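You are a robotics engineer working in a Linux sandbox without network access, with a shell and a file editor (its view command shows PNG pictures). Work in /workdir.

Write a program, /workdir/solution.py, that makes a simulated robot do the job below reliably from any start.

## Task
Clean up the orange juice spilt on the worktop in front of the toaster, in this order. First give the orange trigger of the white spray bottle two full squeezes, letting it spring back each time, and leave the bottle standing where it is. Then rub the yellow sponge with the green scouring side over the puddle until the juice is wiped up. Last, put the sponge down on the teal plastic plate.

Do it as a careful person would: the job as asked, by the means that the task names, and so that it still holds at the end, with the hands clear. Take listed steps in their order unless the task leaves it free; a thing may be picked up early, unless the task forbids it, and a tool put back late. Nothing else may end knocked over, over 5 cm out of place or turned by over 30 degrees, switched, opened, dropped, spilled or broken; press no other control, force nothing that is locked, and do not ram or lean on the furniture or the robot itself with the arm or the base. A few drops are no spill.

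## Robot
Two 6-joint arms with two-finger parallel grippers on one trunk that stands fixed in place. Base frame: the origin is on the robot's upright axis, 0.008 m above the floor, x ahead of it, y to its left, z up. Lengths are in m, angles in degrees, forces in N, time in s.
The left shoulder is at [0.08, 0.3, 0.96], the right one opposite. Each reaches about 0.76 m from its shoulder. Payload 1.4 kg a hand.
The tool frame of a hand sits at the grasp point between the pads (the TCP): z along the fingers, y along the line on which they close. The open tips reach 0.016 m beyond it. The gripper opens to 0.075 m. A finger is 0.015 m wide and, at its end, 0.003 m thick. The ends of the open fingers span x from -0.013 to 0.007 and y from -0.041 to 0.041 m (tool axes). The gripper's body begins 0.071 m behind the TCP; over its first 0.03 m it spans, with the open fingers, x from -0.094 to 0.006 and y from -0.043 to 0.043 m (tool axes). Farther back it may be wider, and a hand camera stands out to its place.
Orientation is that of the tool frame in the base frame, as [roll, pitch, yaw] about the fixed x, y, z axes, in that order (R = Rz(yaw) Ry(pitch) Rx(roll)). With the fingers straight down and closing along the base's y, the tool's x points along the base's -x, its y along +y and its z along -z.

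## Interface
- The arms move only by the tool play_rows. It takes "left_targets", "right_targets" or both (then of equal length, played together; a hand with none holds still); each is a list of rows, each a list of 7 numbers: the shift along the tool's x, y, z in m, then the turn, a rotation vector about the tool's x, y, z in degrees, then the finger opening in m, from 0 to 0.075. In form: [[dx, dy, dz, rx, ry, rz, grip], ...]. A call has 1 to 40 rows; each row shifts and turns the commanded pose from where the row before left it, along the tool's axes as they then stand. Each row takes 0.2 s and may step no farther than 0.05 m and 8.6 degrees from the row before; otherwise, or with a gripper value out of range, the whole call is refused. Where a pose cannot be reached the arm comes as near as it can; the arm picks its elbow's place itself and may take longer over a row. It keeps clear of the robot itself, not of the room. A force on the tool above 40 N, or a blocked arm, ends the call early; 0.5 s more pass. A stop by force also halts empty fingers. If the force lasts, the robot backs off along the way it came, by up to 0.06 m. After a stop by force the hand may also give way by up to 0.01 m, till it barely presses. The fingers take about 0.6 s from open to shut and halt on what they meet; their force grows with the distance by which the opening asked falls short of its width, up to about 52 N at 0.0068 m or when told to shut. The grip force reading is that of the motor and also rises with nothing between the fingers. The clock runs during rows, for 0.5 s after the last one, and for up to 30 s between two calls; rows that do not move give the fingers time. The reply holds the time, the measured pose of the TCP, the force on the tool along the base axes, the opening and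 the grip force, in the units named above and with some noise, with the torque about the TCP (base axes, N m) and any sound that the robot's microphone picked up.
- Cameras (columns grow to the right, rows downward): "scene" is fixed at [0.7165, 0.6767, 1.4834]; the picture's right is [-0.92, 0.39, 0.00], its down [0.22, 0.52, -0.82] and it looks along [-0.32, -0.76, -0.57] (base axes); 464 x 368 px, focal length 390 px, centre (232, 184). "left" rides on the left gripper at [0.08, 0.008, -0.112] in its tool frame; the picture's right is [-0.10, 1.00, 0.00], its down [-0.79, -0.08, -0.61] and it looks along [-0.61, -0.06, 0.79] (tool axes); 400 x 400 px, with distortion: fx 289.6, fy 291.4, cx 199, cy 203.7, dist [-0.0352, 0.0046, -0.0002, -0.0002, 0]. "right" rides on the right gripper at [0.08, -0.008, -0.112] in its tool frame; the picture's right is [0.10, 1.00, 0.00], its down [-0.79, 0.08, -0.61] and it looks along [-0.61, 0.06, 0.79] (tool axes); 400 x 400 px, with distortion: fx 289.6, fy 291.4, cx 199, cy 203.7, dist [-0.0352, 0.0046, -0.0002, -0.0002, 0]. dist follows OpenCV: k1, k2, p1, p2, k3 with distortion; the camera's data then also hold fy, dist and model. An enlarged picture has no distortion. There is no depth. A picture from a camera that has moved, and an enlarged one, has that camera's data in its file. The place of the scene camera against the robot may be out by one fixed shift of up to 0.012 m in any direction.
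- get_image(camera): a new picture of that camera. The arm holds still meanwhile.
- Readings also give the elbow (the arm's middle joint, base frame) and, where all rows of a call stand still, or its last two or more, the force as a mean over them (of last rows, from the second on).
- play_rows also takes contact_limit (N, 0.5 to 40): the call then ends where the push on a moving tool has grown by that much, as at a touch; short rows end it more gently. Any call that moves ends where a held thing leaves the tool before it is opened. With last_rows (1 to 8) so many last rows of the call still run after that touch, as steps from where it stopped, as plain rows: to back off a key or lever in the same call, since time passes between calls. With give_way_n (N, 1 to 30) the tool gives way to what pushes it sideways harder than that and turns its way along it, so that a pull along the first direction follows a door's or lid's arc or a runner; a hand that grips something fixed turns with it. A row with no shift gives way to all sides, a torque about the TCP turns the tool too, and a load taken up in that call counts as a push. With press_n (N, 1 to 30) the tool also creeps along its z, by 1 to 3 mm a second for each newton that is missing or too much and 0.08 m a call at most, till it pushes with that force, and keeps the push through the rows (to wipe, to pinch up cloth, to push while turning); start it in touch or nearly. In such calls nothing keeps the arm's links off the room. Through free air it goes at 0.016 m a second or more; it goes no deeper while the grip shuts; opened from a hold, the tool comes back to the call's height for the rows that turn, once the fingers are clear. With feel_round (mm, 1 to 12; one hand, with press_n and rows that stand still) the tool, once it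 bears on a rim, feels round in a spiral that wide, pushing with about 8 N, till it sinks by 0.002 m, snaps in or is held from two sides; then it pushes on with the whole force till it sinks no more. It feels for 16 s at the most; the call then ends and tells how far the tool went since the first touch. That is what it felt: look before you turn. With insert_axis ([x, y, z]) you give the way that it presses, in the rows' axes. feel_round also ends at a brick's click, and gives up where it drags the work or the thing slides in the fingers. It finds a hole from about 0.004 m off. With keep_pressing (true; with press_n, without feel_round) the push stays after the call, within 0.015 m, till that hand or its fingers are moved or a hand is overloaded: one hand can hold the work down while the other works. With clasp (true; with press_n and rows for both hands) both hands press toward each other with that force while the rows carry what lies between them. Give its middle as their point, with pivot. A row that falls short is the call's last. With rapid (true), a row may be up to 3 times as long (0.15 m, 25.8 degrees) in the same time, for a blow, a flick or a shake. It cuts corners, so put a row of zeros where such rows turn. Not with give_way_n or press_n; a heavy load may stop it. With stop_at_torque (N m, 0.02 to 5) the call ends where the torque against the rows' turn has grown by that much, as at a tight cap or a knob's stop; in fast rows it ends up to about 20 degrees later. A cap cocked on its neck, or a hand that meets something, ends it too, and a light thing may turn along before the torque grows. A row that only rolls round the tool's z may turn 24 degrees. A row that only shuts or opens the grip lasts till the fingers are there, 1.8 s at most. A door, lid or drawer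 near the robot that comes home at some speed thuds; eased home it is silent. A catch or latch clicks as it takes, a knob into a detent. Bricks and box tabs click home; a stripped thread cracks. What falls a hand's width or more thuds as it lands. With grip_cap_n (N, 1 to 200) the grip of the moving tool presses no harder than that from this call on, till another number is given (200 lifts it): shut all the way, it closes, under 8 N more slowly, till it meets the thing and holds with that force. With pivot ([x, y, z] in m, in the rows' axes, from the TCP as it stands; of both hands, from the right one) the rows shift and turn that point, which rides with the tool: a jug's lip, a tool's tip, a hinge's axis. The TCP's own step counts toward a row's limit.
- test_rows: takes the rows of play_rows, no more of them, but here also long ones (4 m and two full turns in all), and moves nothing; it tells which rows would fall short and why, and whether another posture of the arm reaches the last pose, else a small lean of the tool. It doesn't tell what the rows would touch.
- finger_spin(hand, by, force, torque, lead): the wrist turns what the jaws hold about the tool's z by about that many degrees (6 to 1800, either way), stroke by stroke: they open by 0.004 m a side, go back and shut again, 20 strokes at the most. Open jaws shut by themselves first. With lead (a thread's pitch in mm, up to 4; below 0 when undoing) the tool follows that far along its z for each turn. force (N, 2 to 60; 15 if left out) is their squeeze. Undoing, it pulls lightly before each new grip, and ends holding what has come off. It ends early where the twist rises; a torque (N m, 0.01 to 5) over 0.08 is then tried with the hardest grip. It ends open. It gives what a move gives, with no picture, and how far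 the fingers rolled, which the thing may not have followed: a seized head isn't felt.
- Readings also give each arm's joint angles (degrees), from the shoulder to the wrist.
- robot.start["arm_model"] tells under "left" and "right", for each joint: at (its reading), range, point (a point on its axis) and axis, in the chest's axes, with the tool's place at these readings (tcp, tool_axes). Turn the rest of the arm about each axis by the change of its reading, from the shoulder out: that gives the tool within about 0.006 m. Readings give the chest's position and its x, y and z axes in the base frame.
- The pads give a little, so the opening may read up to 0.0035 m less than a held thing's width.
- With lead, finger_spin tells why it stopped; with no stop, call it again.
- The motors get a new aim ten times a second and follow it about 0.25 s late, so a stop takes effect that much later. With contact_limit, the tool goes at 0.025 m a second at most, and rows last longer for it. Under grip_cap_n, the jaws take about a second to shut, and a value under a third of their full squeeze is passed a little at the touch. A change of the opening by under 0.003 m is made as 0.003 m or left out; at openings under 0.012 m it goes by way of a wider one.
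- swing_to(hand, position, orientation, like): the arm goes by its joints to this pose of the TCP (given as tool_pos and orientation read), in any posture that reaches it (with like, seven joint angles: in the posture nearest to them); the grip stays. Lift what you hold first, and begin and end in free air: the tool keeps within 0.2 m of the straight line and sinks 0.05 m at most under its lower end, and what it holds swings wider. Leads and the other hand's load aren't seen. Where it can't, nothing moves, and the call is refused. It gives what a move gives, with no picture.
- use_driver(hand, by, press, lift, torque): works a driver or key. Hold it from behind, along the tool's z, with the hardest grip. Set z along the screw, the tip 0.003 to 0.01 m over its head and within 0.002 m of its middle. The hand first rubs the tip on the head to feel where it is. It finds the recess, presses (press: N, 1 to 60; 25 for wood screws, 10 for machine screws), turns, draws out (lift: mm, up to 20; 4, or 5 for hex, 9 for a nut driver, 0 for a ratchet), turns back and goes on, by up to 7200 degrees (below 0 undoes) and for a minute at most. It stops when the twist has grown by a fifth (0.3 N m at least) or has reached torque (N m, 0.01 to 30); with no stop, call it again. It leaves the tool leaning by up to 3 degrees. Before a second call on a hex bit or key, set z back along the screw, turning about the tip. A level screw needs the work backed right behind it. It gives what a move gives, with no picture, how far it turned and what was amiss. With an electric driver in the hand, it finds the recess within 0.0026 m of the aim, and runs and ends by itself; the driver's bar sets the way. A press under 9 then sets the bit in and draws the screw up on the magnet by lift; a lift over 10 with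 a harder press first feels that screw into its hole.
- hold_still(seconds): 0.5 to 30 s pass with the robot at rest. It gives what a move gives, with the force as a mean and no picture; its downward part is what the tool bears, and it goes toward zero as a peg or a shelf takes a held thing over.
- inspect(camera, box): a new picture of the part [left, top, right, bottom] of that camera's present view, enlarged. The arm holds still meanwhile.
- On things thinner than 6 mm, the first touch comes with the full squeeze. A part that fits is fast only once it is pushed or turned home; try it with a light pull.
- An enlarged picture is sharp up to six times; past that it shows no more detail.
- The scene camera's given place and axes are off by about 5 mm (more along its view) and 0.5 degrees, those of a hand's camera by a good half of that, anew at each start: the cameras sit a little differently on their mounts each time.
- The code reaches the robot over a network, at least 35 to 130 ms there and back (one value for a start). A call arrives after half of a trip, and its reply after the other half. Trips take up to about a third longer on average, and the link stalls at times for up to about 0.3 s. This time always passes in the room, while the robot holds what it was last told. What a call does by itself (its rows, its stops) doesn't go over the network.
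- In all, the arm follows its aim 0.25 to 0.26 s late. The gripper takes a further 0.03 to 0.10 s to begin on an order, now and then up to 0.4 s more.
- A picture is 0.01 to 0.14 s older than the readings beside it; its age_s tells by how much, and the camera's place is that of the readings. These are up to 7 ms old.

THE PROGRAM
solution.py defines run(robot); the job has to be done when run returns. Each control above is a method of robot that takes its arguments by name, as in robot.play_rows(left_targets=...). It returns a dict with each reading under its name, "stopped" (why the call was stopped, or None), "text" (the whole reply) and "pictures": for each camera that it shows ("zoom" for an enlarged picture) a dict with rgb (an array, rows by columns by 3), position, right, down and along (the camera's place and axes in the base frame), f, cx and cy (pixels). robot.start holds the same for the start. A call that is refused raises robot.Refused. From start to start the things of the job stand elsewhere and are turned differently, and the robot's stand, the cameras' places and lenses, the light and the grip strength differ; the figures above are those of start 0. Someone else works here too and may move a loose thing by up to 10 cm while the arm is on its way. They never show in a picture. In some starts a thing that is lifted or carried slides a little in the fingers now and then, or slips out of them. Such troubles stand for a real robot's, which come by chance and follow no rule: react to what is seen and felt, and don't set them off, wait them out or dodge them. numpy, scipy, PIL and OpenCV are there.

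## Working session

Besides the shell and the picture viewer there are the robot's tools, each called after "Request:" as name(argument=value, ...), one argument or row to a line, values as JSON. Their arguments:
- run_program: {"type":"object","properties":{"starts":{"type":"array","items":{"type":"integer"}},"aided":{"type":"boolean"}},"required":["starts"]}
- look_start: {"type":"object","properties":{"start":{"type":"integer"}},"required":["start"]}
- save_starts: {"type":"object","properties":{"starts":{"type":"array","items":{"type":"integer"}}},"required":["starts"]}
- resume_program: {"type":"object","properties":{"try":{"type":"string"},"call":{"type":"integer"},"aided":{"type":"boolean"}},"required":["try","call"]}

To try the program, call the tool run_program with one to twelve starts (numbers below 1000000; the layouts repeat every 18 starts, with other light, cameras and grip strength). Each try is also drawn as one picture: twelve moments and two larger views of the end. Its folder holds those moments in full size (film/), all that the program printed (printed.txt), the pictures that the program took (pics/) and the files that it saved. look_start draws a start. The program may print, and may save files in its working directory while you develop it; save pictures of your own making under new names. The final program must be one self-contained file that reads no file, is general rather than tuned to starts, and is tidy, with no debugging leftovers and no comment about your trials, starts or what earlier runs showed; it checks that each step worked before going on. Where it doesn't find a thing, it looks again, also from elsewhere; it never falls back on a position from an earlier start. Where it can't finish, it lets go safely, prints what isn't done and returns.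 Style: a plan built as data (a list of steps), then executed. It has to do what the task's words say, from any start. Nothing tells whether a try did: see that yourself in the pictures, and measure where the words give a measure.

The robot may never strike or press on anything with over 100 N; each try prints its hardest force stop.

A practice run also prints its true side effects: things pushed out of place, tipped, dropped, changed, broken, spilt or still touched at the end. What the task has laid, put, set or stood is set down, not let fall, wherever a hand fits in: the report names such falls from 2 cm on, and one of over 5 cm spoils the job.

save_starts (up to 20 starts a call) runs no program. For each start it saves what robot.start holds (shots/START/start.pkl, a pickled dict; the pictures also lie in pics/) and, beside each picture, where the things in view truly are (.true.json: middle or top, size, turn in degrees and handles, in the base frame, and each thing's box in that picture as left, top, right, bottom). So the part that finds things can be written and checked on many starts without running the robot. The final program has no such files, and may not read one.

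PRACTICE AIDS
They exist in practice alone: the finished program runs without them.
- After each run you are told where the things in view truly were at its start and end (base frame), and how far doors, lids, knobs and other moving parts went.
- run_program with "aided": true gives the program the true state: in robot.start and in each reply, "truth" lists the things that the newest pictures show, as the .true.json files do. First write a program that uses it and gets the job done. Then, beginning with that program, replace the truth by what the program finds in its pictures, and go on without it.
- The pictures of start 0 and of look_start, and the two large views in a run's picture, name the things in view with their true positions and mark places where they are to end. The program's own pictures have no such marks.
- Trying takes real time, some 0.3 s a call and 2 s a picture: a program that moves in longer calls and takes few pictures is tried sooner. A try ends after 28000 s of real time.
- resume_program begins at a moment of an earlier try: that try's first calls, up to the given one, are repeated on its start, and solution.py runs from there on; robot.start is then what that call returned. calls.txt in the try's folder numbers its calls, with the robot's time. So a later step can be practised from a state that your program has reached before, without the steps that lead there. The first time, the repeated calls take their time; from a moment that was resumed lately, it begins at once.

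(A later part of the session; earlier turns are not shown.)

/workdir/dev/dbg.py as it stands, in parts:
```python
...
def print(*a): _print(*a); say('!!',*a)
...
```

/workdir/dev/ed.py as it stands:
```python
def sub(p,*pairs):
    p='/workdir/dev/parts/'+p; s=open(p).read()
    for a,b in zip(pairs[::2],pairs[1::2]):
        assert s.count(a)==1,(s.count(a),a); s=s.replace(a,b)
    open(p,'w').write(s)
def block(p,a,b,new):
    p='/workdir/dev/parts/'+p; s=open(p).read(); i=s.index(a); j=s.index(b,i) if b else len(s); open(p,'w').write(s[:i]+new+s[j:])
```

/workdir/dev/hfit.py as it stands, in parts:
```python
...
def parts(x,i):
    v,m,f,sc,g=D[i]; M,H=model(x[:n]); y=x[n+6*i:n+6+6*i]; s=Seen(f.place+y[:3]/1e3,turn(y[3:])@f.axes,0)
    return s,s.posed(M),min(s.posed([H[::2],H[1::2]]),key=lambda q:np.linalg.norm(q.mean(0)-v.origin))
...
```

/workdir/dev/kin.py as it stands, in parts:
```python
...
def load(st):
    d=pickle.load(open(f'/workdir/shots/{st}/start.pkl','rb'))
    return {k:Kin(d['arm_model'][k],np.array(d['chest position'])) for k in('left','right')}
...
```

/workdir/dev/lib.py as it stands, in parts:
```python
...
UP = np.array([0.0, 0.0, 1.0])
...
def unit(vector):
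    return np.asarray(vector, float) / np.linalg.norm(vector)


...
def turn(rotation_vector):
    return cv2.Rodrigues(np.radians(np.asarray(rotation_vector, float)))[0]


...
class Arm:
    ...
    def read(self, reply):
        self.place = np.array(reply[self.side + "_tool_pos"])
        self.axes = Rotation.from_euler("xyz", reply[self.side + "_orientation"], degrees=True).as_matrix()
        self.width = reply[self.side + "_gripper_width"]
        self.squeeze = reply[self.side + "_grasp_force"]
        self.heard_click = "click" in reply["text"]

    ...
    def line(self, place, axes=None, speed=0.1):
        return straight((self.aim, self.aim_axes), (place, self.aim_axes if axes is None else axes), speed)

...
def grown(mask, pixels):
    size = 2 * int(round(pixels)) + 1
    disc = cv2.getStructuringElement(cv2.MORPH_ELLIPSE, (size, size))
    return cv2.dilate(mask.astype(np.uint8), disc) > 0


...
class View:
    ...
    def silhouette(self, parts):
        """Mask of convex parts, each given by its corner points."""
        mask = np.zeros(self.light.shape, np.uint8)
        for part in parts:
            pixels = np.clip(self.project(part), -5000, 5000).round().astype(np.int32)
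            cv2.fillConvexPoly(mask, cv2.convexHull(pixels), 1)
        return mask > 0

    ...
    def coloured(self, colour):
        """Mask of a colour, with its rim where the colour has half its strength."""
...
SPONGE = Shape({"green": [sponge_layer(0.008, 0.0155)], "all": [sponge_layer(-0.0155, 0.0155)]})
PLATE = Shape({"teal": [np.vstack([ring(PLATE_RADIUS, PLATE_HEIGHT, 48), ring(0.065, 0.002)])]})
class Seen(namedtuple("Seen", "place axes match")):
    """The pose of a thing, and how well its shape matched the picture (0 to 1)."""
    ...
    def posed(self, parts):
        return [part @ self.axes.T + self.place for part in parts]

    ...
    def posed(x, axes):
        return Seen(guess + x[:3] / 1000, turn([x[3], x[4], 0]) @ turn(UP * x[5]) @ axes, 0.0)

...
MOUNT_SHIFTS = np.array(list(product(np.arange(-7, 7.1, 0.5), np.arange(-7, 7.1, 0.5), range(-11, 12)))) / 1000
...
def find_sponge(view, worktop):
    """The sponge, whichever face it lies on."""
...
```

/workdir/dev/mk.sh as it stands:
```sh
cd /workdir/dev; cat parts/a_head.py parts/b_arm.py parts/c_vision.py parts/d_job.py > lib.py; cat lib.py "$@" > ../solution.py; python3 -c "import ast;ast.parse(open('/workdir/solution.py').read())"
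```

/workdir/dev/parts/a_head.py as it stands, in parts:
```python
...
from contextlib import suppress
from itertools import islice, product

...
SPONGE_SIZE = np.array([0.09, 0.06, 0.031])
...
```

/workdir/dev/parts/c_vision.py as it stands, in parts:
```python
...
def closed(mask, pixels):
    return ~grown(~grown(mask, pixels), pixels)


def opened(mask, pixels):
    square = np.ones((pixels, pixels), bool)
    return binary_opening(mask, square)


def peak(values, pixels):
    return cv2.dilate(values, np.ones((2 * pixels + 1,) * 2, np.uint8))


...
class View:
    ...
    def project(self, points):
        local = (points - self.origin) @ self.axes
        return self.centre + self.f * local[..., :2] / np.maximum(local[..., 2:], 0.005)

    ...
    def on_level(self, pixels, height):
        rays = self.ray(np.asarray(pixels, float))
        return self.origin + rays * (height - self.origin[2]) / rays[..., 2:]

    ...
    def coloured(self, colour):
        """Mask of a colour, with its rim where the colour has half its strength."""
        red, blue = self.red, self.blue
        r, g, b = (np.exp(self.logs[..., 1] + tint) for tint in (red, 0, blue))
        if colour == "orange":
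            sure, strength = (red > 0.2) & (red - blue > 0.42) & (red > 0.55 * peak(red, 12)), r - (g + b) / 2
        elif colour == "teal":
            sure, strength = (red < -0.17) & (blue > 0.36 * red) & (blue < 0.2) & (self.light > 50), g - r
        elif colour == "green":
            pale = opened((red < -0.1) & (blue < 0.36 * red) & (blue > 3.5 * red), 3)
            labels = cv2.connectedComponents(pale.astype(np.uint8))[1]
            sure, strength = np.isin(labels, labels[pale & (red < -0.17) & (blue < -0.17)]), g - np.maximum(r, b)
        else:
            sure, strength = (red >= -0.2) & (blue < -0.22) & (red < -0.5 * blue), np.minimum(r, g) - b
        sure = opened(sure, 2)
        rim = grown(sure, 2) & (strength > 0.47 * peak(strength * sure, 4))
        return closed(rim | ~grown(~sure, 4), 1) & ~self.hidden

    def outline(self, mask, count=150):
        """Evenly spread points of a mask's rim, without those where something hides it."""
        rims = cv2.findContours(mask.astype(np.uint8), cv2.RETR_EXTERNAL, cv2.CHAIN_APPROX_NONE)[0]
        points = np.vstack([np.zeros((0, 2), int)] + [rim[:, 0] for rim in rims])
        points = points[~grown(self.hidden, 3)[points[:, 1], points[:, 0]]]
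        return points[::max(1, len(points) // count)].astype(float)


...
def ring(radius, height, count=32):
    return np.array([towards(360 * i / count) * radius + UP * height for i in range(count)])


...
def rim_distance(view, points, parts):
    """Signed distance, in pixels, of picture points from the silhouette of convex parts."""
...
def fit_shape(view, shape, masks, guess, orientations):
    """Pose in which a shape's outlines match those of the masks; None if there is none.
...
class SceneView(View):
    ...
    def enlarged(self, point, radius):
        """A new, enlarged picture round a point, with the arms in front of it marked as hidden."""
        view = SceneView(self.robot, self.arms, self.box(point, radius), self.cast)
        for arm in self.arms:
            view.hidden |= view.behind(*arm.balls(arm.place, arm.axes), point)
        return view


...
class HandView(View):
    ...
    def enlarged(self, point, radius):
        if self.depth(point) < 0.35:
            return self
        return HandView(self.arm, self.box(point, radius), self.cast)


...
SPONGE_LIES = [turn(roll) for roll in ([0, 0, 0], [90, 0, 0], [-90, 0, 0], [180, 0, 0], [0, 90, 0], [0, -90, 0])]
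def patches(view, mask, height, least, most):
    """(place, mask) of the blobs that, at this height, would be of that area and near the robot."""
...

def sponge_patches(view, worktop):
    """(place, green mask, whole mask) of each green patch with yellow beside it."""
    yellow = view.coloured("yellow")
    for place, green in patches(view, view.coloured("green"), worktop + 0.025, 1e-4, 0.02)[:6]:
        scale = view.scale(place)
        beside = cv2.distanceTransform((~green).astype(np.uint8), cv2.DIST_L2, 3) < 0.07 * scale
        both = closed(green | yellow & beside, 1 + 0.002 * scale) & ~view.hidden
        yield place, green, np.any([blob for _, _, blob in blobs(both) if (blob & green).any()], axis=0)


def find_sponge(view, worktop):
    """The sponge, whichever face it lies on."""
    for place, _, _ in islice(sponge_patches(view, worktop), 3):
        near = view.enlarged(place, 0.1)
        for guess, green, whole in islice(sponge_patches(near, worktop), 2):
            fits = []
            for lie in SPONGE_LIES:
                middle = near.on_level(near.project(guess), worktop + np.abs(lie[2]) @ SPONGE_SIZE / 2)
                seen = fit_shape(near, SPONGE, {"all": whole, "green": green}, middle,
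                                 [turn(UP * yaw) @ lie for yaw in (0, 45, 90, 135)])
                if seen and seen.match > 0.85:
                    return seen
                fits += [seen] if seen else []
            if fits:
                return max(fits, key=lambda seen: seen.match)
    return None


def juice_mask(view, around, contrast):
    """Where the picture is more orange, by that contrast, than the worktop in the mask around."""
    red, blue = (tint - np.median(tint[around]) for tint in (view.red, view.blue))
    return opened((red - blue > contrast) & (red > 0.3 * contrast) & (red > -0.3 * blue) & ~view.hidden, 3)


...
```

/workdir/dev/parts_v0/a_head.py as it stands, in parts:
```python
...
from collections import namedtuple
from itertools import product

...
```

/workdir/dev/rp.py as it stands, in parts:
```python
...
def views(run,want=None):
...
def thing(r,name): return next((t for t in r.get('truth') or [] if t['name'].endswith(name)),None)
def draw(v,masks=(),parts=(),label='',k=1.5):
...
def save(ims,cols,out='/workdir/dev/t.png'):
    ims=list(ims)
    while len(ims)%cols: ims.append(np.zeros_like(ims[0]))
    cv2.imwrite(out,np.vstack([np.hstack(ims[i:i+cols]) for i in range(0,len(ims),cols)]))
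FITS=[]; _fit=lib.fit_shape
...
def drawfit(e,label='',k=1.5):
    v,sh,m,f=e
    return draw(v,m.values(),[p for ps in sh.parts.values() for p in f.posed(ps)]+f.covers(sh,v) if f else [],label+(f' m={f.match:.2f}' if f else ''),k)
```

View /workdir/dev/t.png

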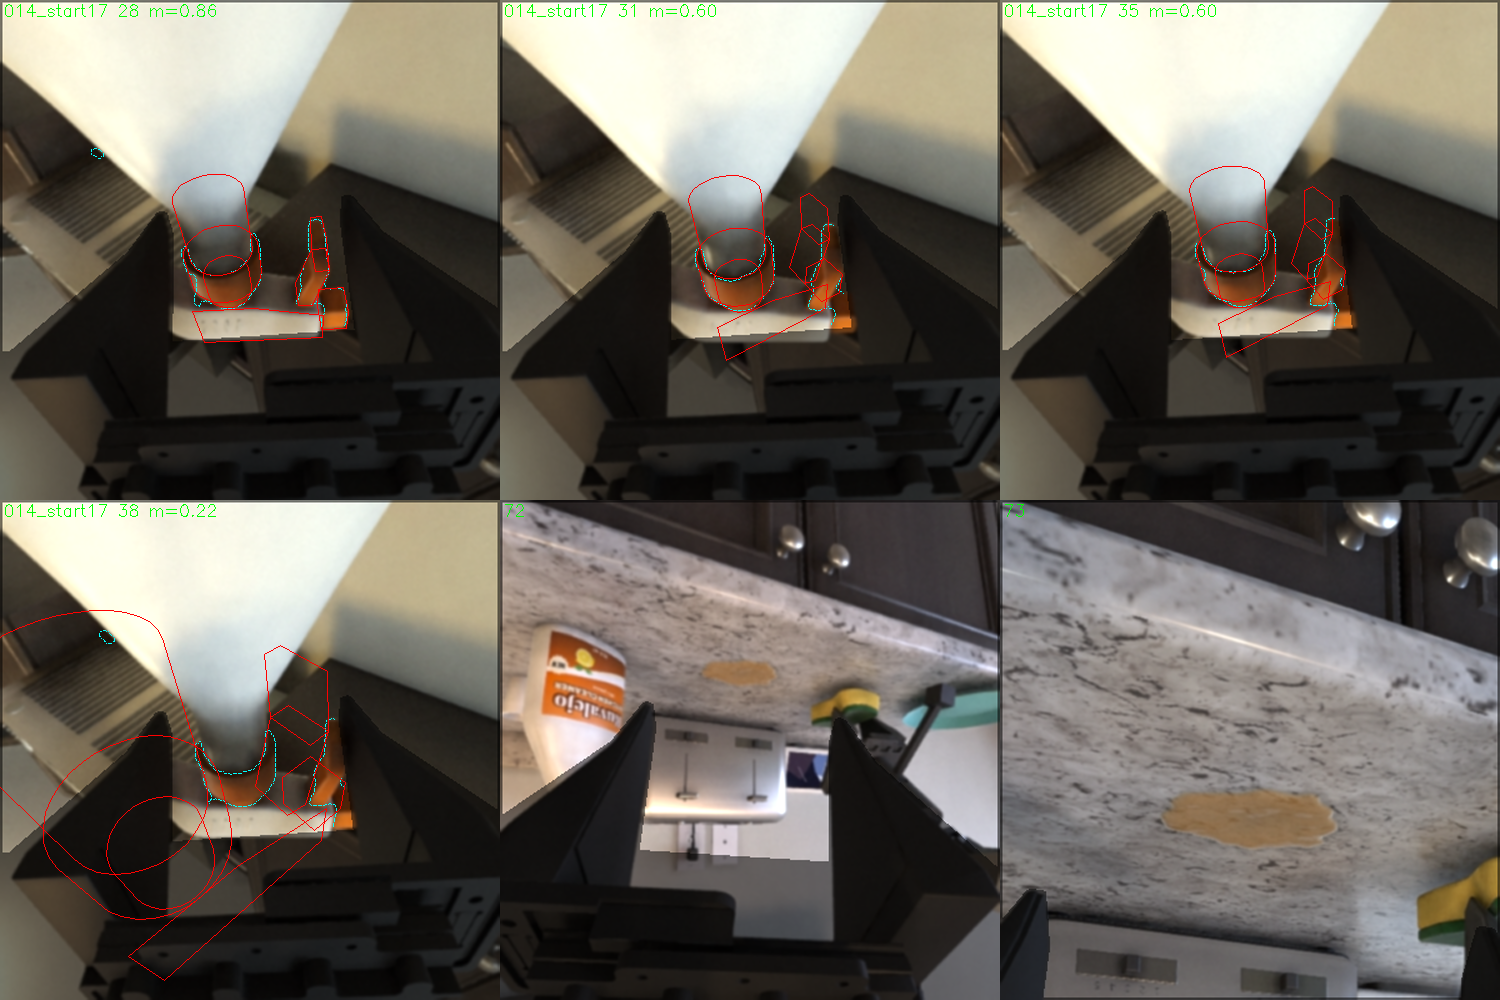

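```bash
cd /workdir; cat > dev/tv.sh <<'E'
sed 's/ F \[[^]]*\]//; s/; the commanded pose is now the measured one//; s/stopped in row/STOP/' $1/trace.txt | if [ -z "$2" ]; then sed 's/ q \[[^]]*\]//'; else cat; fi | cut -c1-190 | awk '/get_image|inspect/{p=$1; next} /^   >/{print p $0; next} {print}' | awk '/fit sponge/{if($1==l)next; l=$1} {print}'
E
sh dev/tv.sh runs/014_start26 q | sed -n '/pick up the sponge/,$p' | head -50; grep -h grip_cap runs/014*/trace.txt | sed 's/ q \[[^]]*\]//'
```

```text
== pick up the sponge
#41   > fit sponge S [0.4332 0.4575 0.9654] yaw 46.4 up [ 0.01 -0.01  1.  ] m 0.98  0.1s | [0.451, 0.448, 0.923]  
#43   > fit plate S [0.2938 0.5608 0.9078] yaw -2.4 up [0. 0. 1.] m 0.99  0.0s | [0.295, 0.566, 0.917] -97.0 0
#44 t=68.0 l n=17 [0.3677, 0.4323, 1.0329] w 0.0745 0.1 q [-23, -16, 0, 115, 37, 90, 0]   
#45   > fit sponge H [0.4509 0.442  0.9261] yaw 49.6 up [0.01 0.02 1.  ] m 0.86  0.2s | [0.451, 0.448, 0.923]  
#46 t=70.2 l n=5 [0.433, 0.4224, 0.9746] w 0.0745 0.1 q [-12, 7, 0, 102, 41, 111, 31]   
#47   > fit sponge H [0.4559 0.4445 0.9213] yaw 48.5 up [-0.03  0.04  1.  ] m 0.69  0.2s | [0.451, 0.448, 0.923]  
#48 t=73.2 l n=3 [0.4472, 0.4349, 0.9583] w 0.0745 0.0 q [-14, 11, 0, 101, 37, 110, 29]   
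#49 t=74.4 l n=3 [0.4501, 0.4392, 0.9378] w 0.0748 0.4 q [-15, 12, 0, 106, 30, 110, 28]   
#50 t=75.4 l n=2 [0.4478, 0.4377, 0.9302] w 0.0748 0.6 q [-14, 12, 0, 106, 30, 110, 28]   
#51 t=76.2 l n=1 [0.447, 0.435, 0.9265] w 0.0745 0.1 q [-14, 13, 0, 106, 30, 109, 29]   
#52 t=78.2 l n=3 [0.4473, 0.4298, 0.9223] w 0.0431 0.1 q [-14, 13, 0, 107, 30, 108, 30]   
!! pick up the sponge: its check did not hold
#53 t=79.5 l n=3 [0.44, 0.4355, 0.9239] w 0.0748 0.0 q [-15, 12, 0, 107, 31, 109, 29]   
#54 t=81.3 l n=6 [0.4199, 0.4082, 0.9993] w 0.075 0.1 q [-11, 4, 0, 99, 48, 111, 33]   
#55 t=86.0 l n=20 [0.0607, 0.5524, 1.1011] w 0.075 0.0 q [-90, -30, 0, 107, 58, 90, 0]   
#57 t=92.3 l n=28 [0.2956, 0.2174, 1.0987] w 0.075 0.0 q [19, -31, 0, 108, 58, 89, -1]   
#60 t=94.4 r n=5 [0.2924, -0.216, 1.1026] w 0.075 0.0 q [20, -32, 0, 108, 58, 91, 0]   
#63 t=97.1 l n=8 [0.3071, 0.3447, 1.0985] w 0.075 0.1 q [-10, -30, 0, 108, 58, 90, 0]   
#65   > fit sponge H [0.3441 0.4181 0.985 ] yaw 21.7 up [-0.03  0.    1.  ] m 0.04  0.3s | [0.451, 0.448, 0.939]  
#66   > fit sponge H [0.3812 0.4319 0.9664] yaw 21.8 up [-0.02 -0.01  1.  ] m 0.06  0.2s | [0.451, 0.448, 0.939]  
#67 t=106.2 r n=8 [0.3039, -0.3422, 1.1018] w 0.075 0.2 q [-10, -32, 0, 108, 57, 90, 0]   
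#70 t=110.5 l n=15 [0.2224, 0.1116, 1.098] w 0.075 0.0 q [49, -31, 0, 108, 58, 89, 0]   
#73 t=114.6 r n=15 [0.2196, -0.1085, 1.1005] w 0.075 0.1 q [51, -32, 0, 108, 57, 92, 0]   
#76   > fit sponge H [0.4625 0.5151 0.9115] yaw 69.0 up [-0.09 -0.13  0.99] m 0.12  0.4s | [0.451, 0.448, 0.939]  
#78   > fit plate S [0.2939 0.5608 0.9076] yaw 0.0 up [-0.  0.  1.] m 0.99  0.0s | [0.295, 0.566, 0.917] -97.0 0
#79 t=121.2 l n=18 [0.3475, 0.4075, 1.0329] w 0.075 0.0 q [-20, -22, 0, 119, 39, 90, 0]   
#80   > fit sponge H [0.3521 0.4302 0.9682] yaw 14.2 up [ 0.   -0.06  1.  ] m 0.02  0.2s | [0.451, 0.448, 0.939]  
#81   > fit sponge H [0.3544 0.4324 0.9719] yaw 14.0 up [ 0.05 -0.19  0.98] m 0.02  0.2s | [0.451, 0.448, 0.939]  
!! pick up the sponge: the sponge is not where it was seen
#82 t=130.4 l n=18 [0.0627, 0.553, 1.0967] w 0.075 0.0 q [-89, -30, 0, 108, 57, 90, 1]   
#84 t=136.7 l n=28 [0.2958, 0.2184, 1.0987] w 0.075 0.0 q [18, -31, 0, 108, 58, 89, -1]   
#87 t=139.5 r n=8 [0.2932, -0.2147, 1.1009] w 0.075 0.0 q [21, -32, 0, 108, 57, 91, 0]   
#90 t=142.2 l n=8 [0.3071, 0.3456, 1.0978] w 0.075 0.0 q [-11, -30, 0, 108, 58, 89, -1]   
#92   > fit sponge H [0.3866 0.4351 0.9599] yaw 74.5 up [-0.03 -0.03  1.  ] m 0.07  0.2s | [0.451, 0.448, 0.939]  
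#93   > fit sponge H [0.38   0.4318 0.9666] yaw 21.5 up [-0.02 -0.    1.  ] m 0.06  0.3s | [0.451, 0.448, 0.939]  
#94 t=152.0 r n=8 [0.304, -0.3442, 1.1014] w 0.075 0.1 q [-10, -32, 0, 108, 57, 90, 0]   
#96   > fit sponge S [0.4239 0.4573 0.9311] yaw 67.9 up [0. 0. 1.] m 0.06  0.2s | [0.451, 0.448, 0.939]  
#98 t=157.8 l n=15 [0.2225, 0.113, 1.0994] w 0.075 0.2 q [48, -31, 0, 108, 58, 89, -1]   
#101 t=161.9 r n=15 [0.2199, -0.1095, 1.1009] w 0.075 0.0 q [51, -32, 0, 108, 57, 91, 0]   
#104   > fit sponge H [0.476  0.5479 0.9006] yaw 69.0 up [-0.09 -0.13  0.99] m 0.13  0.5s | [0.451, 0.448, 0.939]  
#106   > fit plate S [0.2938 0.5608 0.9076] yaw -0.7 up [0. 0. 1.] m 0.99  0.0s | [0.295, 0.566, 0.917] -97.0 0
#107 t=169.0 l n=18 [0.3503, 0.4098, 1.0315] w 0.075 0.0 q [-21, -22, 0, 119, 38, 89, -1]   
#108   > fit sponge H [0.3528 0.4308 0.9686] yaw 13.1 up [ 0.01 -0.08  1.  ] m 0.02  0.2s | [0.451, 0.448, 0.939]  
!! pick up the sponge: the sponge is not where it was seen
#109 t=175.3 l n=18 [0.0636, 0.5553, 1.0969] w 0.075 0.1 q [-89, -30, 0, 108, 57, 90, 0]   
#111 t=181.6 l n=28 [0.2969, 0.2199, 1.0982] w 0.075 0.0 q [18, -31, 0, 108, 58, 89, -2]   
#114 t=184.3 r n=8 [0.2932, -0.215, 1.1006] w 0.075 0.1 q [20, -32, 0, 109, 57, 90, 0]   
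#117 t=187.1 l n=8 [0.307, 0.3478, 1.0984] w 0.075 0.0 q [-12, -30, 0, 108, 58, 88, -1]   
#119   > fit sponge H [0.3673 0.4243 0.9709] yaw 17.2 up [-0.04 -0.01  1.  ] m 0.06  0.2s | [0.451, 0.448, 0.939]  
#32 t=34.8 r n=5 [0.5303, -0.306, 1.088] F [0.9, 1.1, -0.4] w 0.0424 35.8 {'grip_cap_n': 38}  ['heard: click']
#37 t=40.7 r n=5 [0.5305, -0.3001, 1.0881] F [5.0, 1.2, 0.4] w 0.0429 23.6 {'grip_cap_n': 38}  ['heard: click']
#38 t=41.1 l n=5 [0.4767, -0.2825, 1.1193] F [1.6, -1.9, 1.0] w 0.0487 33.3 {'grip_cap_n': 38}  ['heard: click']
#61 t=80.0 l n=5 [0.4777, -0.2812, 1.1219] F [-5.6, 8.0, -0.1] w 0.0504 33.0 {'grip_cap_n': 38}  ['heard: click']
#68 t=88.4 l n=5 [0.4766, -0.2773, 1.1185] F [0.5, -2.1, 0.9] w 0.048 33.9 {'grip_cap_n': 38}  ['heard: click']
#29 t=32.1 l n=5 [0.5141, -0.1891, 1.1097] F [-0.4, -0.4, 2.2] w 0.0474 25.0 {'grip_cap_n': 38}  ['heard: click']
#33 t=36.9 l n=5 [0.5149, -0.1897, 1.1132] F [-7.7, 8.3, -0.2] w 0.0492 31.4 {'grip_cap_n': 38}  ['heard: click']
#36 t=40.9 l n=5 [0.5161, -0.1885, 1.1137] F [-4.0, 5.6, 0.6] w 0.0498 25.4 {'grip_cap_n': 38}  ['heard: click']
#26 t=32.0 r n=5 [0.536, -0.2784, 1.0881] F [-1.0, 0.4, -0.2] w 0.0478 34.1 {'grip_cap_n': 38}  ['heard: click']
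#31 t=38.1 r n=5 [0.5357, -0.2785, 1.0912] F [1.5, 1.5, 0.3] w 0.0497 34.1 {'grip_cap_n': 38}  ['heard: click']
#52 t=74.4 r n=5 [0.5352, -0.2798, 1.083] F [5.2, 3.1, 0.5] w 0.0424 24.9 {'grip_cap_n': 38}  ['heard: click']
#71 t=109.1 r n=5 [0.5384, -0.2758, 1.0869] F [0.9, 1.5, 0.8] w 0.0467 33.3 {'grip_cap_n': 38}  ['heard: click']
#27 t=39.1 l n=5 [0.597, 0.1379, 1.0993] F [-2.8, 1.2, 0.6] w 0.0473 36.4 {'grip_cap_n': 38}  ['heard: click']
#32 t=44.8 l n=5 [0.5952, 0.1403, 1.1005] F [-1.6, 0.1, 0.6] w 0.0476 36.6 {'grip_cap_n': 38}  ['heard: click']
#26 t=31.4 r n=5 [0.5685, -0.2735, 1.1066] F [-0.3, -1.2, 3.7] w 0.0455 6.2 {'grip_cap_n': 38}  ['heard: click']
#29 t=35.6 r n=5 [0.5695, -0.2729, 1.113] F [2.0, 1.2, -0.6] w 0.0475 33.1 {'grip_cap_n': 38}  ['heard: click']
#33 t=40.4 r n=5 [0.5713, -0.2714, 1.1098] F [4.3, 2.6, 3.7] w 0.0435 25.9 {'grip_cap_n': 38}  ['heard: click']
```

View /workdir/runs/014_start26/film.png

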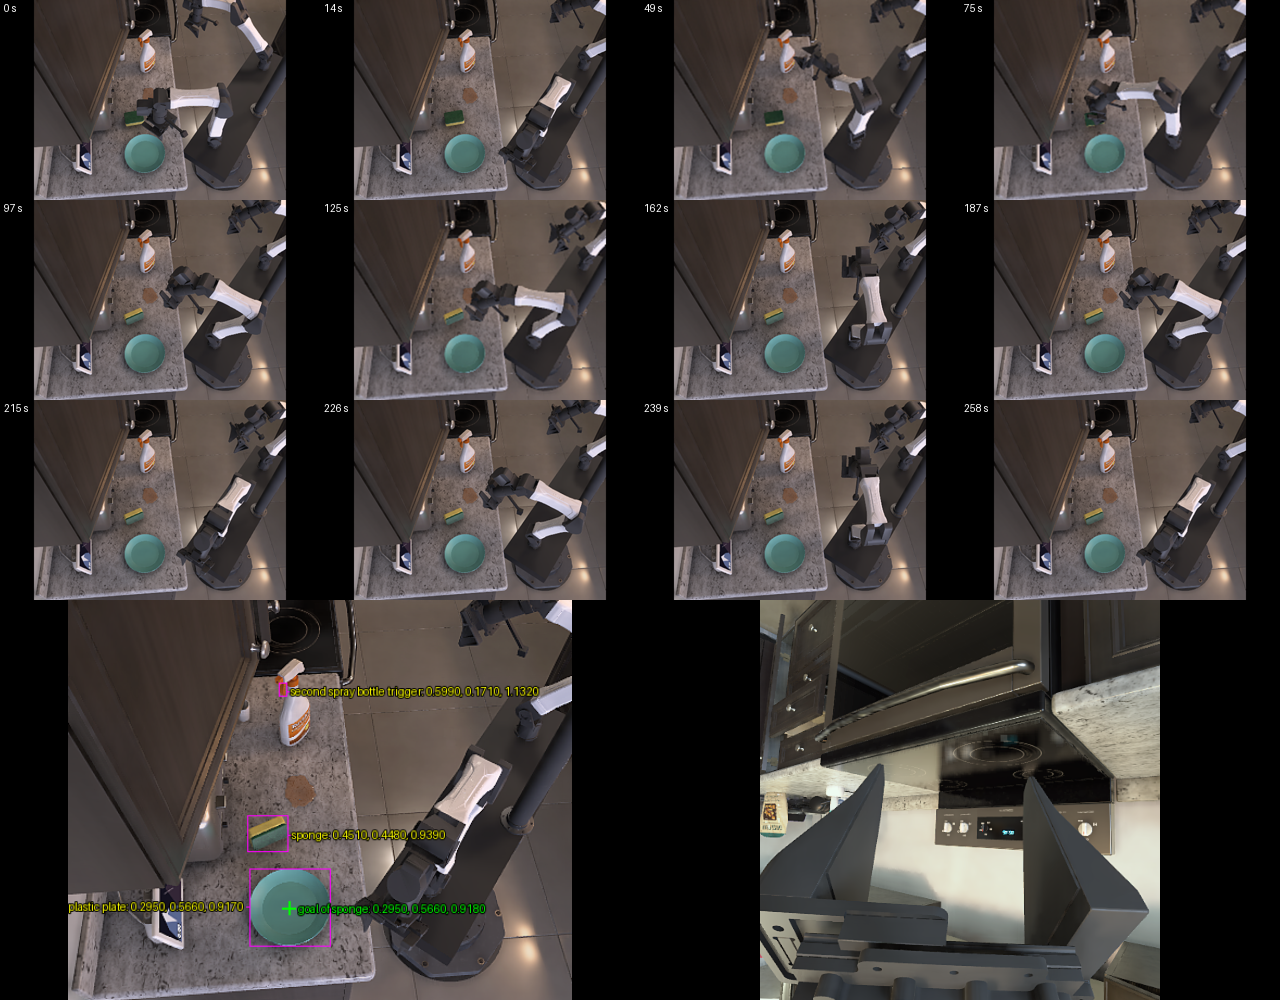

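```bash
cd /workdir/dev && cat > q2.py <<'E'
from rp import *
ims=[]
for i,v in views('014_start26',[45,47,56,65,66,80,81,76]):
    FITS.clear(); v.enlarged=lambda *a:v; find_sponge(v,.908)
    if i<50: ims.append(drawfit(FITS[0],f'{i}',1.25))
    ims.append(draw(v,[v.coloured('green'),v.coloured('yellow')],label=str(i),k=1.25))
    if i==47: print(v.arm.mount_votes.max(), MOUNT_SHIFTS[np.argsort(v.arm.mount_votes)[-8:]].mean(axis=0))
save(ims[:9],3)
E
python3 q2.py
```

```text
1198.0033 [ 0.0003  0.0033 -0.0021]
```

View /workdir/dev/t.png

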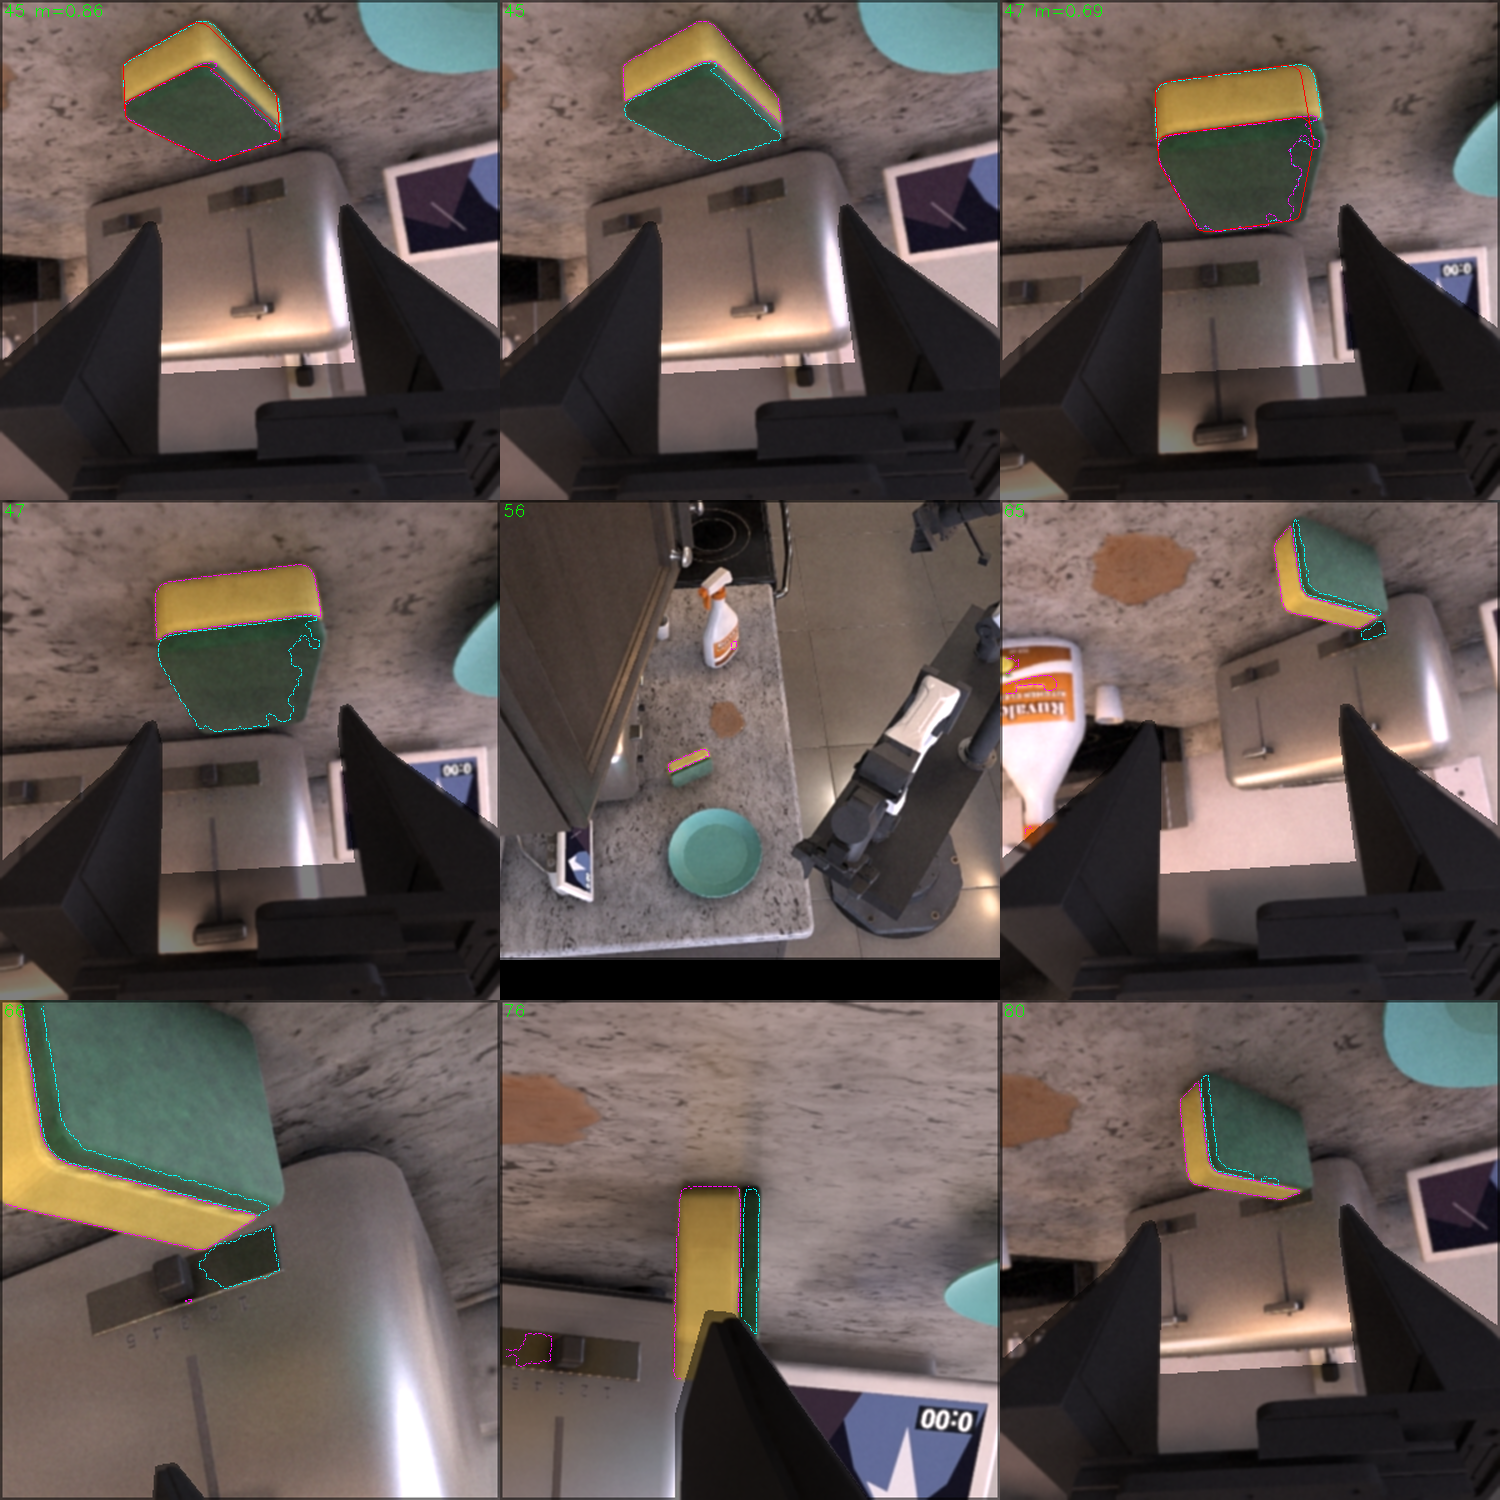

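```bash
cd /workdir/dev && ls ../runs | tr '\n' ' '; ls ../runs/*/log.pkl | wc -l; cat > q3.py <<'E'
from rp import *
import matplotlib; matplotlib.use('Agg')
E
python3 q3.py; cat > q3.py <<'E'
from rp import *
import re,os
S={'green':[],'teal':[],'lit':[],'bg':[]}
def samp(v,m,key,n=150):
    m=m&~v.hidden
    if m.sum()<5: return
    ref=np.median(v.light[grown(m,25)&~grown(m,12)&~v.hidden])
    a=np.c_[v.red[m],v.blue[m],v.light[m]/ref,v.light[m]]; S[key].append(a[np.random.choice(len(a),n)])
for run in sorted(os.listdir('/workdir/runs')):
    if run[:3] not in('013','014'): continue
    T=open(f'/workdir/runs/{run}/trace.txt').read().split('\n'); want={}
    for a,b in zip(T,T[1:]):
        m=re.match(r'#(\d+) (get_image|inspect)',a); k=re.match(r'   > fit (sponge|plate) . \[(.*?)\] yaw (\S+) up \[(.*?)\] m (\S+)',b)
        if m and k and float(k[5])>.65: want[int(m[1])]=k
    ws=sorted(want)[:8]+sorted(want)[-5:]
    for i,v in views(run,ws):
        k=want[i]; up=unit([float(x) for x in k[4].split()]); ax=turn(np.degrees(np.cross(UP,up)))@turn(UP*float(k[3])); s=Seen(np.array([float(x) for x in k[2].split()]),ax,1)
        if k[1]=='sponge': samp(v,~grown(~v.silhouette(s.posed(SPONGE.parts['green'])),3),'green')
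        else: samp(v,~grown(~v.silhouette(s.posed(PLATE.parts['teal'])),3)&v.coloured('teal'),'teal')
for i,v in views('014_start26',[56,65,66,80]):
    b={56:(168,214,186,222),65:(255,35,295,75),66:(60,20,200,130),80:(180,80,235,135)}[i]
    m=np.zeros_like(v.hidden); m[b[1]:b[3],b[0]:b[2]]=1; samp(v,m&(v.red<-.1),'lit'); print(i,v.cast,np.median(S['lit'][-1],axis=0))
pickle.dump(S,open('cols.pkl','wb'))
im=np.full((700,1400,3),255,np.uint8)
for k,c in(('teal',(200,150,0)),('green',(0,120,0)),('lit',(0,0,255))):
    for r,b,l,_ in np.vstack(S[k]):
        cv2.circle(im,(int(650+r*600),int(200-b*600)),1,c,-1); cv2.circle(im,(int(800+np.clip(b/r,-.3,1.9)*300),int(690-l*400)),1,c,-1)
for t in np.arange(-1,.31,.1): cv2.line(im,(int(650+t*600),195),(int(650+t*600),205),0); cv2.line(im,(645,int(200-t*600)),(655,int(200-t*600)),0)
for t in np.arange(0,2,.2): cv2.putText(im,f'{t:.1f}',(int(800+t*300),695),0,.4,0); cv2.putText(im,f'{t:.1f}',(700,int(690-t*400)),0,.4,0)
cv2.imwrite('t.png',im)
E
python3 q3.py
```

```text
002_start0 004_start62 005_start5 005_start7 008_start5 009_start7 010_start14 011_start9 012_start5 013_start0 013_start17 013_start9 014_start0 014_start11 014_start17 014_start2 014_start26 014_start9 17
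56 (np.float32(0.10708332), np.float32(-0.028983593)) [-0.3236 -0.0545  1.0652 91.3858]
65 (np.float32(0.16219807), np.float32(-0.03160715)) [-0.3929 -0.0431  1.0305 79.8954]
66 (np.float32(0.16219807), np.float32(-0.03160715)) [-0.4161 -0.0553  1.0711 85.7632]
80 (np.float32(0.15903091), np.float32(-0.035496473)) [-0.4441 -0.0662  0.9399 63.3714]Traceback (most recent call last):
  File "/workdir/dev/q3.py", line 2, in <module>
    import matplotlib; matplotlib.use('Agg')
    ^^^^^^^^^^^^^^^^^
ModuleNotFoundError: No module named 'matplotlib'
```

View /workdir/dev/t.png

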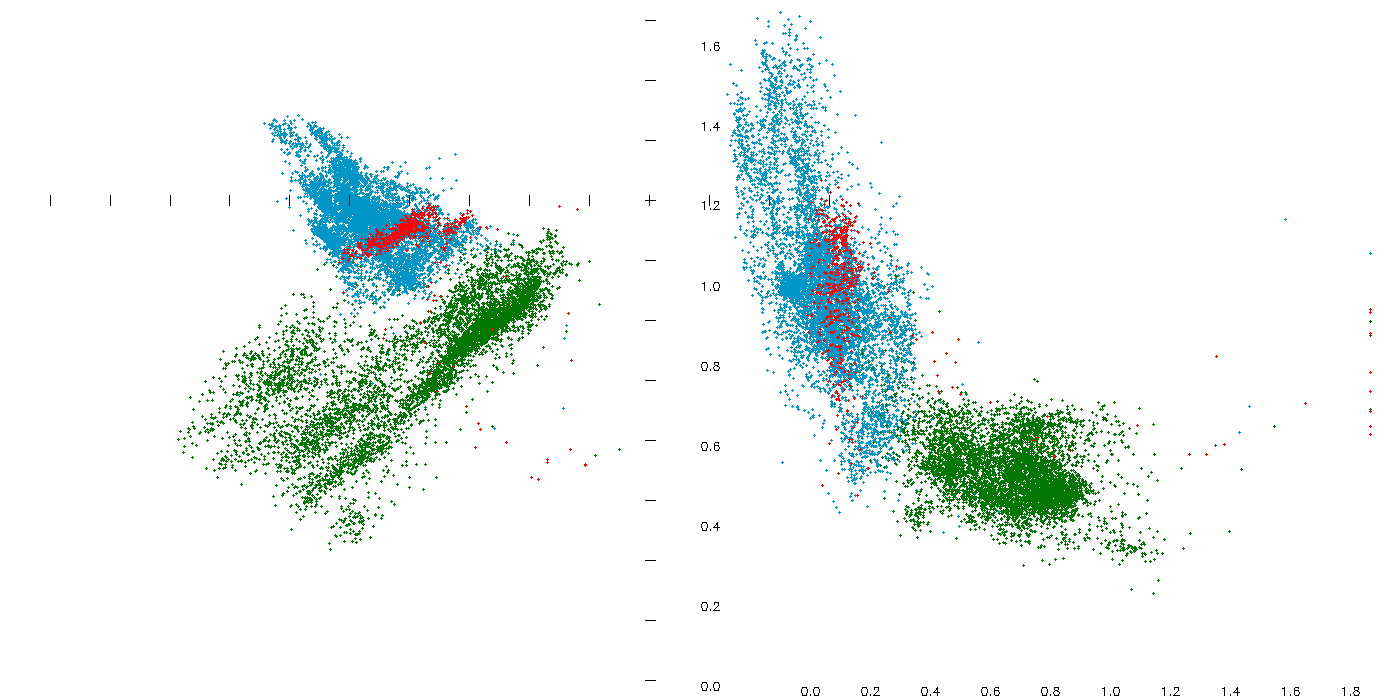

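```bash
cd /workdir/dev && python3 - <<'E'
from ed import *
sub('c_vision.py','''        elif colour == "green":
            pale = opened((red < -0.1) & (blue < 0.36 * red) & (blue > 3.5 * red), 3)
            labels = cv2.connectedComponents(pale.astype(np.uint8))[1]
            sure, strength = np.isin(labels, labels[pale & (red < -0.17) & (blue < -0.17)]), g - np.maximum(r, b)
''','''        elif colour == "green":
            pale = (red < -0.1) & (blue < 0.36 * red) & (blue > 3.5 * red)
            sure, strength = joined(opened(pale, 3), (red < -0.17) & (blue < -0.17)), g - np.maximum(r, b)
        elif colour == "green or teal":
            pale = (red < -0.1) & (blue < -0.15 * red) & (blue > 3.5 * red)
            sure, strength = joined(opened(pale, 3), (red < -0.17) & (red + blue < -0.34)), g - r
''','''def peak(values''','''def joined(mask, seeds):
    """Those connected parts of a mask that hold a seed."""
    labels = cv2.connectedComponents(mask.astype(np.uint8))[1]
    return np.isin(labels, labels[mask & seeds])


def peak(values''')
block('c_vision.py','def sponge_patches','def juice_mask','''def sponge_patches(view, worktop):
    """(place, masks) of green patches and the yellow beside them; in daylight the green looks teal."""
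    yellow = view.coloured("yellow")
    for colour in ("green or teal", "green"):
        for place, green in patches(view, view.coloured(colour), worktop + 0.025, 1e-4, 0.016)[:2]:
            scale = view.scale(place)
            beside = cv2.distanceTransform((~green).astype(np.uint8), cv2.DIST_L2, 3) < 0.07 * scale
            whole = joined(closed(green | yellow & beside, 1 + 0.002 * scale) & ~view.hidden, green)
            if colour == "green" or (whole & yellow).sum() > 0.03 * whole.sum():
                yield place, {"all": whole, "green": green}


def find_sponge(view, worktop):
    """The sponge, whichever face it lies on."""
    for place, _ in sponge_patches(view, worktop):
        near, fits = view.enlarged(place, 0.1), []
        for lie, (guess, masks) in product(SPONGE_LIES, sponge_patches(near, worktop)):
            middle = near.on_level(near.project(guess), worktop + np.abs(lie[2]) @ SPONGE_SIZE / 2)
            seen = fit_shape(near, SPONGE, masks, middle, [turn(UP * yaw) @ lie for yaw in (0, 45, 90, 135)])
            if seen and seen.match > 0.85:
                return seen
            fits += [seen] if seen else []
        if fits:
            return max(fits, key=lambda seen: seen.match)
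    return None


''')
sub('a_head.py','from itertools import islice, product','from itertools import product')
E
sh mk.sh dbg.py; cat > q4.py <<'E'
from rp import *
import re,os
D=[]
for run in sorted(os.listdir('/workdir/runs')):
    if run[:3] not in('014',): continue
    T=open(f'/workdir/runs/{run}/trace.txt').read().split('\n'); want={}; wt=None
    for a,b in zip(T,T[1:]):
        m=re.match(r'#(\d+) (get_image|inspect)',a); k=re.match(r'   > fit (sponge|plate) . \[(.*?)\] yaw (\S+) up \[(.*?)\] m (\S+)',b)
        if m and k and k[1]=='plate' and wt is None and float(k[5])>.95: wt=float(k[2].split()[2])
        if m and k and k[1]=='sponge' and float(k[5])>.65: want[int(m[1])]=k
    if not want: continue
    for i,v in views(run,sorted(want)[:5]):
        FITS.clear(); v.enlarged=lambda *a:v; s=find_sponge(v,wt); e=[e for e in FITS if e[3] is s][0]
        t=thing(v.rep,'sponge'); print(run,i,type(v).__name__[0],s.place,round(s.match,2),'was',want[i][5],len(FITS),t and t['centre'],t and t['size'])
        del v.enlarged; v.arm=v.robot=v.arms=None
        D.append((v,{c:v.outline(m) for c,m in e[2].items()},s,wt))
pickle.dump(D,open('sp.pkl','wb'))
E
python3 q4.py; cat > q5.py <<'E'
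from rp import *
D=pickle.load(open('sp.pkl','rb'))
def layer(L,W,r,zs): return np.vstack([ring(r,z,24)+[sx*(L/2-r),sy*(W/2-r),0] for sx,sy,z in product((-1,1),(-1,1),zs)])
def res(x):
    L,W,H,G,r,dg,ch=x[:7]/1e3; out=[]
    g=np.vstack([layer(L-dg,W-dg,r,(H/2-G,H/2-ch)),layer(L-dg-2*ch,W-dg-2*ch,r,(H/2,))]); y=np.vstack([layer(L,W,r,(-H/2+ch,H/2-G)),layer(L-2*ch,W-2*ch,r,(-H/2,))])
    for k,(v,o,s,wt) in enumerate(D):
        p=x[7+6*k:13+6*k]; q=Seen(s.place+p[:3]/1e3,turn(p[3:])@s.axes,0); tol=1+.0005*v.scale(s.place)
        e=np.r_[rim_distance(v,o['green'],q.posed([g])),rim_distance(v,o['all'],q.posed([np.vstack([g,y])]))]/tol
        sc=isinstance(v,SceneView)
        out+=[.5*np.sign(e)*np.sqrt(np.log1p(e**2)),q.axes[:2,2]*57/v.doubt[1],[(q.place[2]-wt-.0155-(.009 if thing(v.rep,'sponge')['centre'][2]>wt+.021 and 0 else 0))/(.004 if sc else .015)]]
    return np.concatenate(out)
x0=np.r_[90,60,31,7.5,7,0,.5,np.zeros(6*len(D))]; print((res(x0)**2).sum())
f=least_squares(res,x0,max_nfev=15); print(f.x[:7],2*f.cost); print(f.x[7:].reshape(-1,6).round(1))
E
python3 q5.py
```

```text
Traceback (most recent call last):
  File "/workdir/dev/q4.py", line 14, in <module>
    t=thing(v.rep,'sponge'); print(run,i,type(v).__name__[0],s.place,round(s.match,2),'was',want[i][5],len(FITS),t and t['centre'],t and t['size'])
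                                                                                                                                         ~^^^^^^^^
KeyError: 'size'
Traceback (most recent call last):
  File "/workdir/dev/q5.py", line 2, in <module>
    D=pickle.load(open('sp.pkl','rb'))
                  ~~~~^^^^^^^^^^^^^^^
FileNotFoundError: [Errno 2] No such file or directory: 'sp.pkl'
```

```bash
cd /workdir/dev && sed -i "s/,t and t\['size'\])/)/" q4.py && python3 q4.py && python3 q5.py; python3 -c "
import json;print([t for t in json.load(open('/workdir/shots/0/pics/000_scene.true.json')) if 'sponge' in str(t)])" | cut -c1-900
```

```text
014_start0 46 S [0.4492 0.0128 0.9294] 0.97 was 0.97 1 [0.433, -0.009, 0.918]
014_start0 50 H [ 0.4261 -0.001   0.9256] 0.98 was 0.98 1 [0.433, -0.009, 0.918]
014_start0 52 H [ 0.4298 -0.0053  0.9232] 0.91 was 0.86 1 [0.433, -0.009, 0.918]
014_start0 77 S [0.646  0.2662 0.9509] 0.76 was 0.76 12 [0.633, 0.244, 0.927]
014_start11 79 S [0.4396 0.0531 0.978 ] 0.99 was 0.97 1 [0.441, 0.036, 0.934]
014_start11 83 H [0.4317 0.0369 0.9394] 0.97 was 0.94 1 [0.441, 0.036, 0.934]
014_start11 85 H [0.4313 0.0365 0.9376] 0.95 was 0.92 1 [0.441, 0.036, 0.934]
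014_start11 108 S [0.5386 0.2143 0.9879] 0.95 was 0.95 1 [0.544, 0.205, 0.944]
014_start2 80 S [0.552  0.0599 0.9478] 0.98 was 0.98 1 [0.585, 0.05, 0.918]
014_start2 84 H [0.5759 0.0571 0.9146] 0.96 was 0.97 1 [0.585, 0.05, 0.918]
014_start2 86 H [0.5784 0.0502 0.9188] 0.94 was 0.89 1 [0.585, 0.05, 0.918]
014_start2 89 H [0.5806 0.0563 0.9174] 0.98 was 0.78 1 [0.585, 0.05, 0.918]
014_start2 92 H [0.5782 0.0505 0.9176] 0.93 was 0.86 1 [0.585, 0.05, 0.918]
014_start26 41 S [0.4324 0.4584 0.9668] 0.99 was 0.98 1 [0.451, 0.448, 0.923]
014_start26 45 H [0.4477 0.4429 0.9273] 0.96 was 0.86 1 [0.451, 0.448, 0.923]
014_start26 47 H [0.4491 0.4415 0.9264] 0.97 was 0.69 1 [0.451, 0.448, 0.923]
014_start9 42 S [0.6645 0.0762 0.949 ] 0.98 was 0.98 1 [0.679, 0.055, 0.922]
014_start9 46 H [0.6728 0.0594 0.9297] 0.97 was 0.97 1 [0.679, 0.055, 0.922]
014_start9 49 H [0.6744 0.0568 0.927 ] 0.89 was 0.8 1 [0.679, 0.055, 0.922]
014_start9 57 H [0.604  0.089  0.9276] 0.96 was 0.97 1 [0.598, 0.082, 0.922]
014_start9 60 H [0.5913 0.0857 0.9269] 0.93 was 0.9 1 [0.598, 0.082, 0.922]
890.2982974516073
[94.8515 64.7404 29.4693  5.4646  8.2866  0.6522  0.3108] 252.72142474510093
[[ -7.9 -19.9 -16.3  -0.3   0.2   0.1]
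 [  7.3  -7.5  -5.8  -1.2  -1.2   0. ]
 [  4.3  -5.   -2.6  -1.   -1.    0.5]
 [ -3.2 -17.9 -22.8  -0.3  -0.1   0.3]
 [ -4.4 -15.3 -34.9   0.1   0.1  -0.1]
 [  5.4  -4.8  -4.   -0.4  -0.8   0.1]
 [  7.3  -1.   -3.9  -0.2  -1.5   0.3]
 [  0.   -9.7 -39.7  -0.1  -0.   -0. ]
 [ 17.7 -21.2 -28.7  -0.   -0.1   0.2]
 [  6.7  -3.2  -4.2  -0.6  -0.8   0.1]
 [  6.1   2.2  -2.4   0.4  -1.3   0.1]
 [  5.   -1.8  -2.6  -0.5  -0.8  -0.1]
 [  5.8   2.3  -2.4   0.5  -1.2   0.3]
 [ 18.1 -17.2 -45.6   0.1   0.1  -0. ]
 [  7.2   1.6  -3.9   0.5  -0.8   0.1]
 [  4.9   5.1  -3.7   1.   -1.2   0. ]
 [ 17.4 -13.8 -29.2  -0.1   0.1  -0.2]
 [  7.5  -3.7  -4.3  -0.6  -1.4   0.2]
 [  4.9  -1.   -1.1  -0.8  -1.5  -1. ]
 [  1.4  -6.7  -2.3  -1.8  -0.3  -0.3]
 [  5.9  -0.7  -2.2  -0.2  -1.3   0.2]]
[]
```

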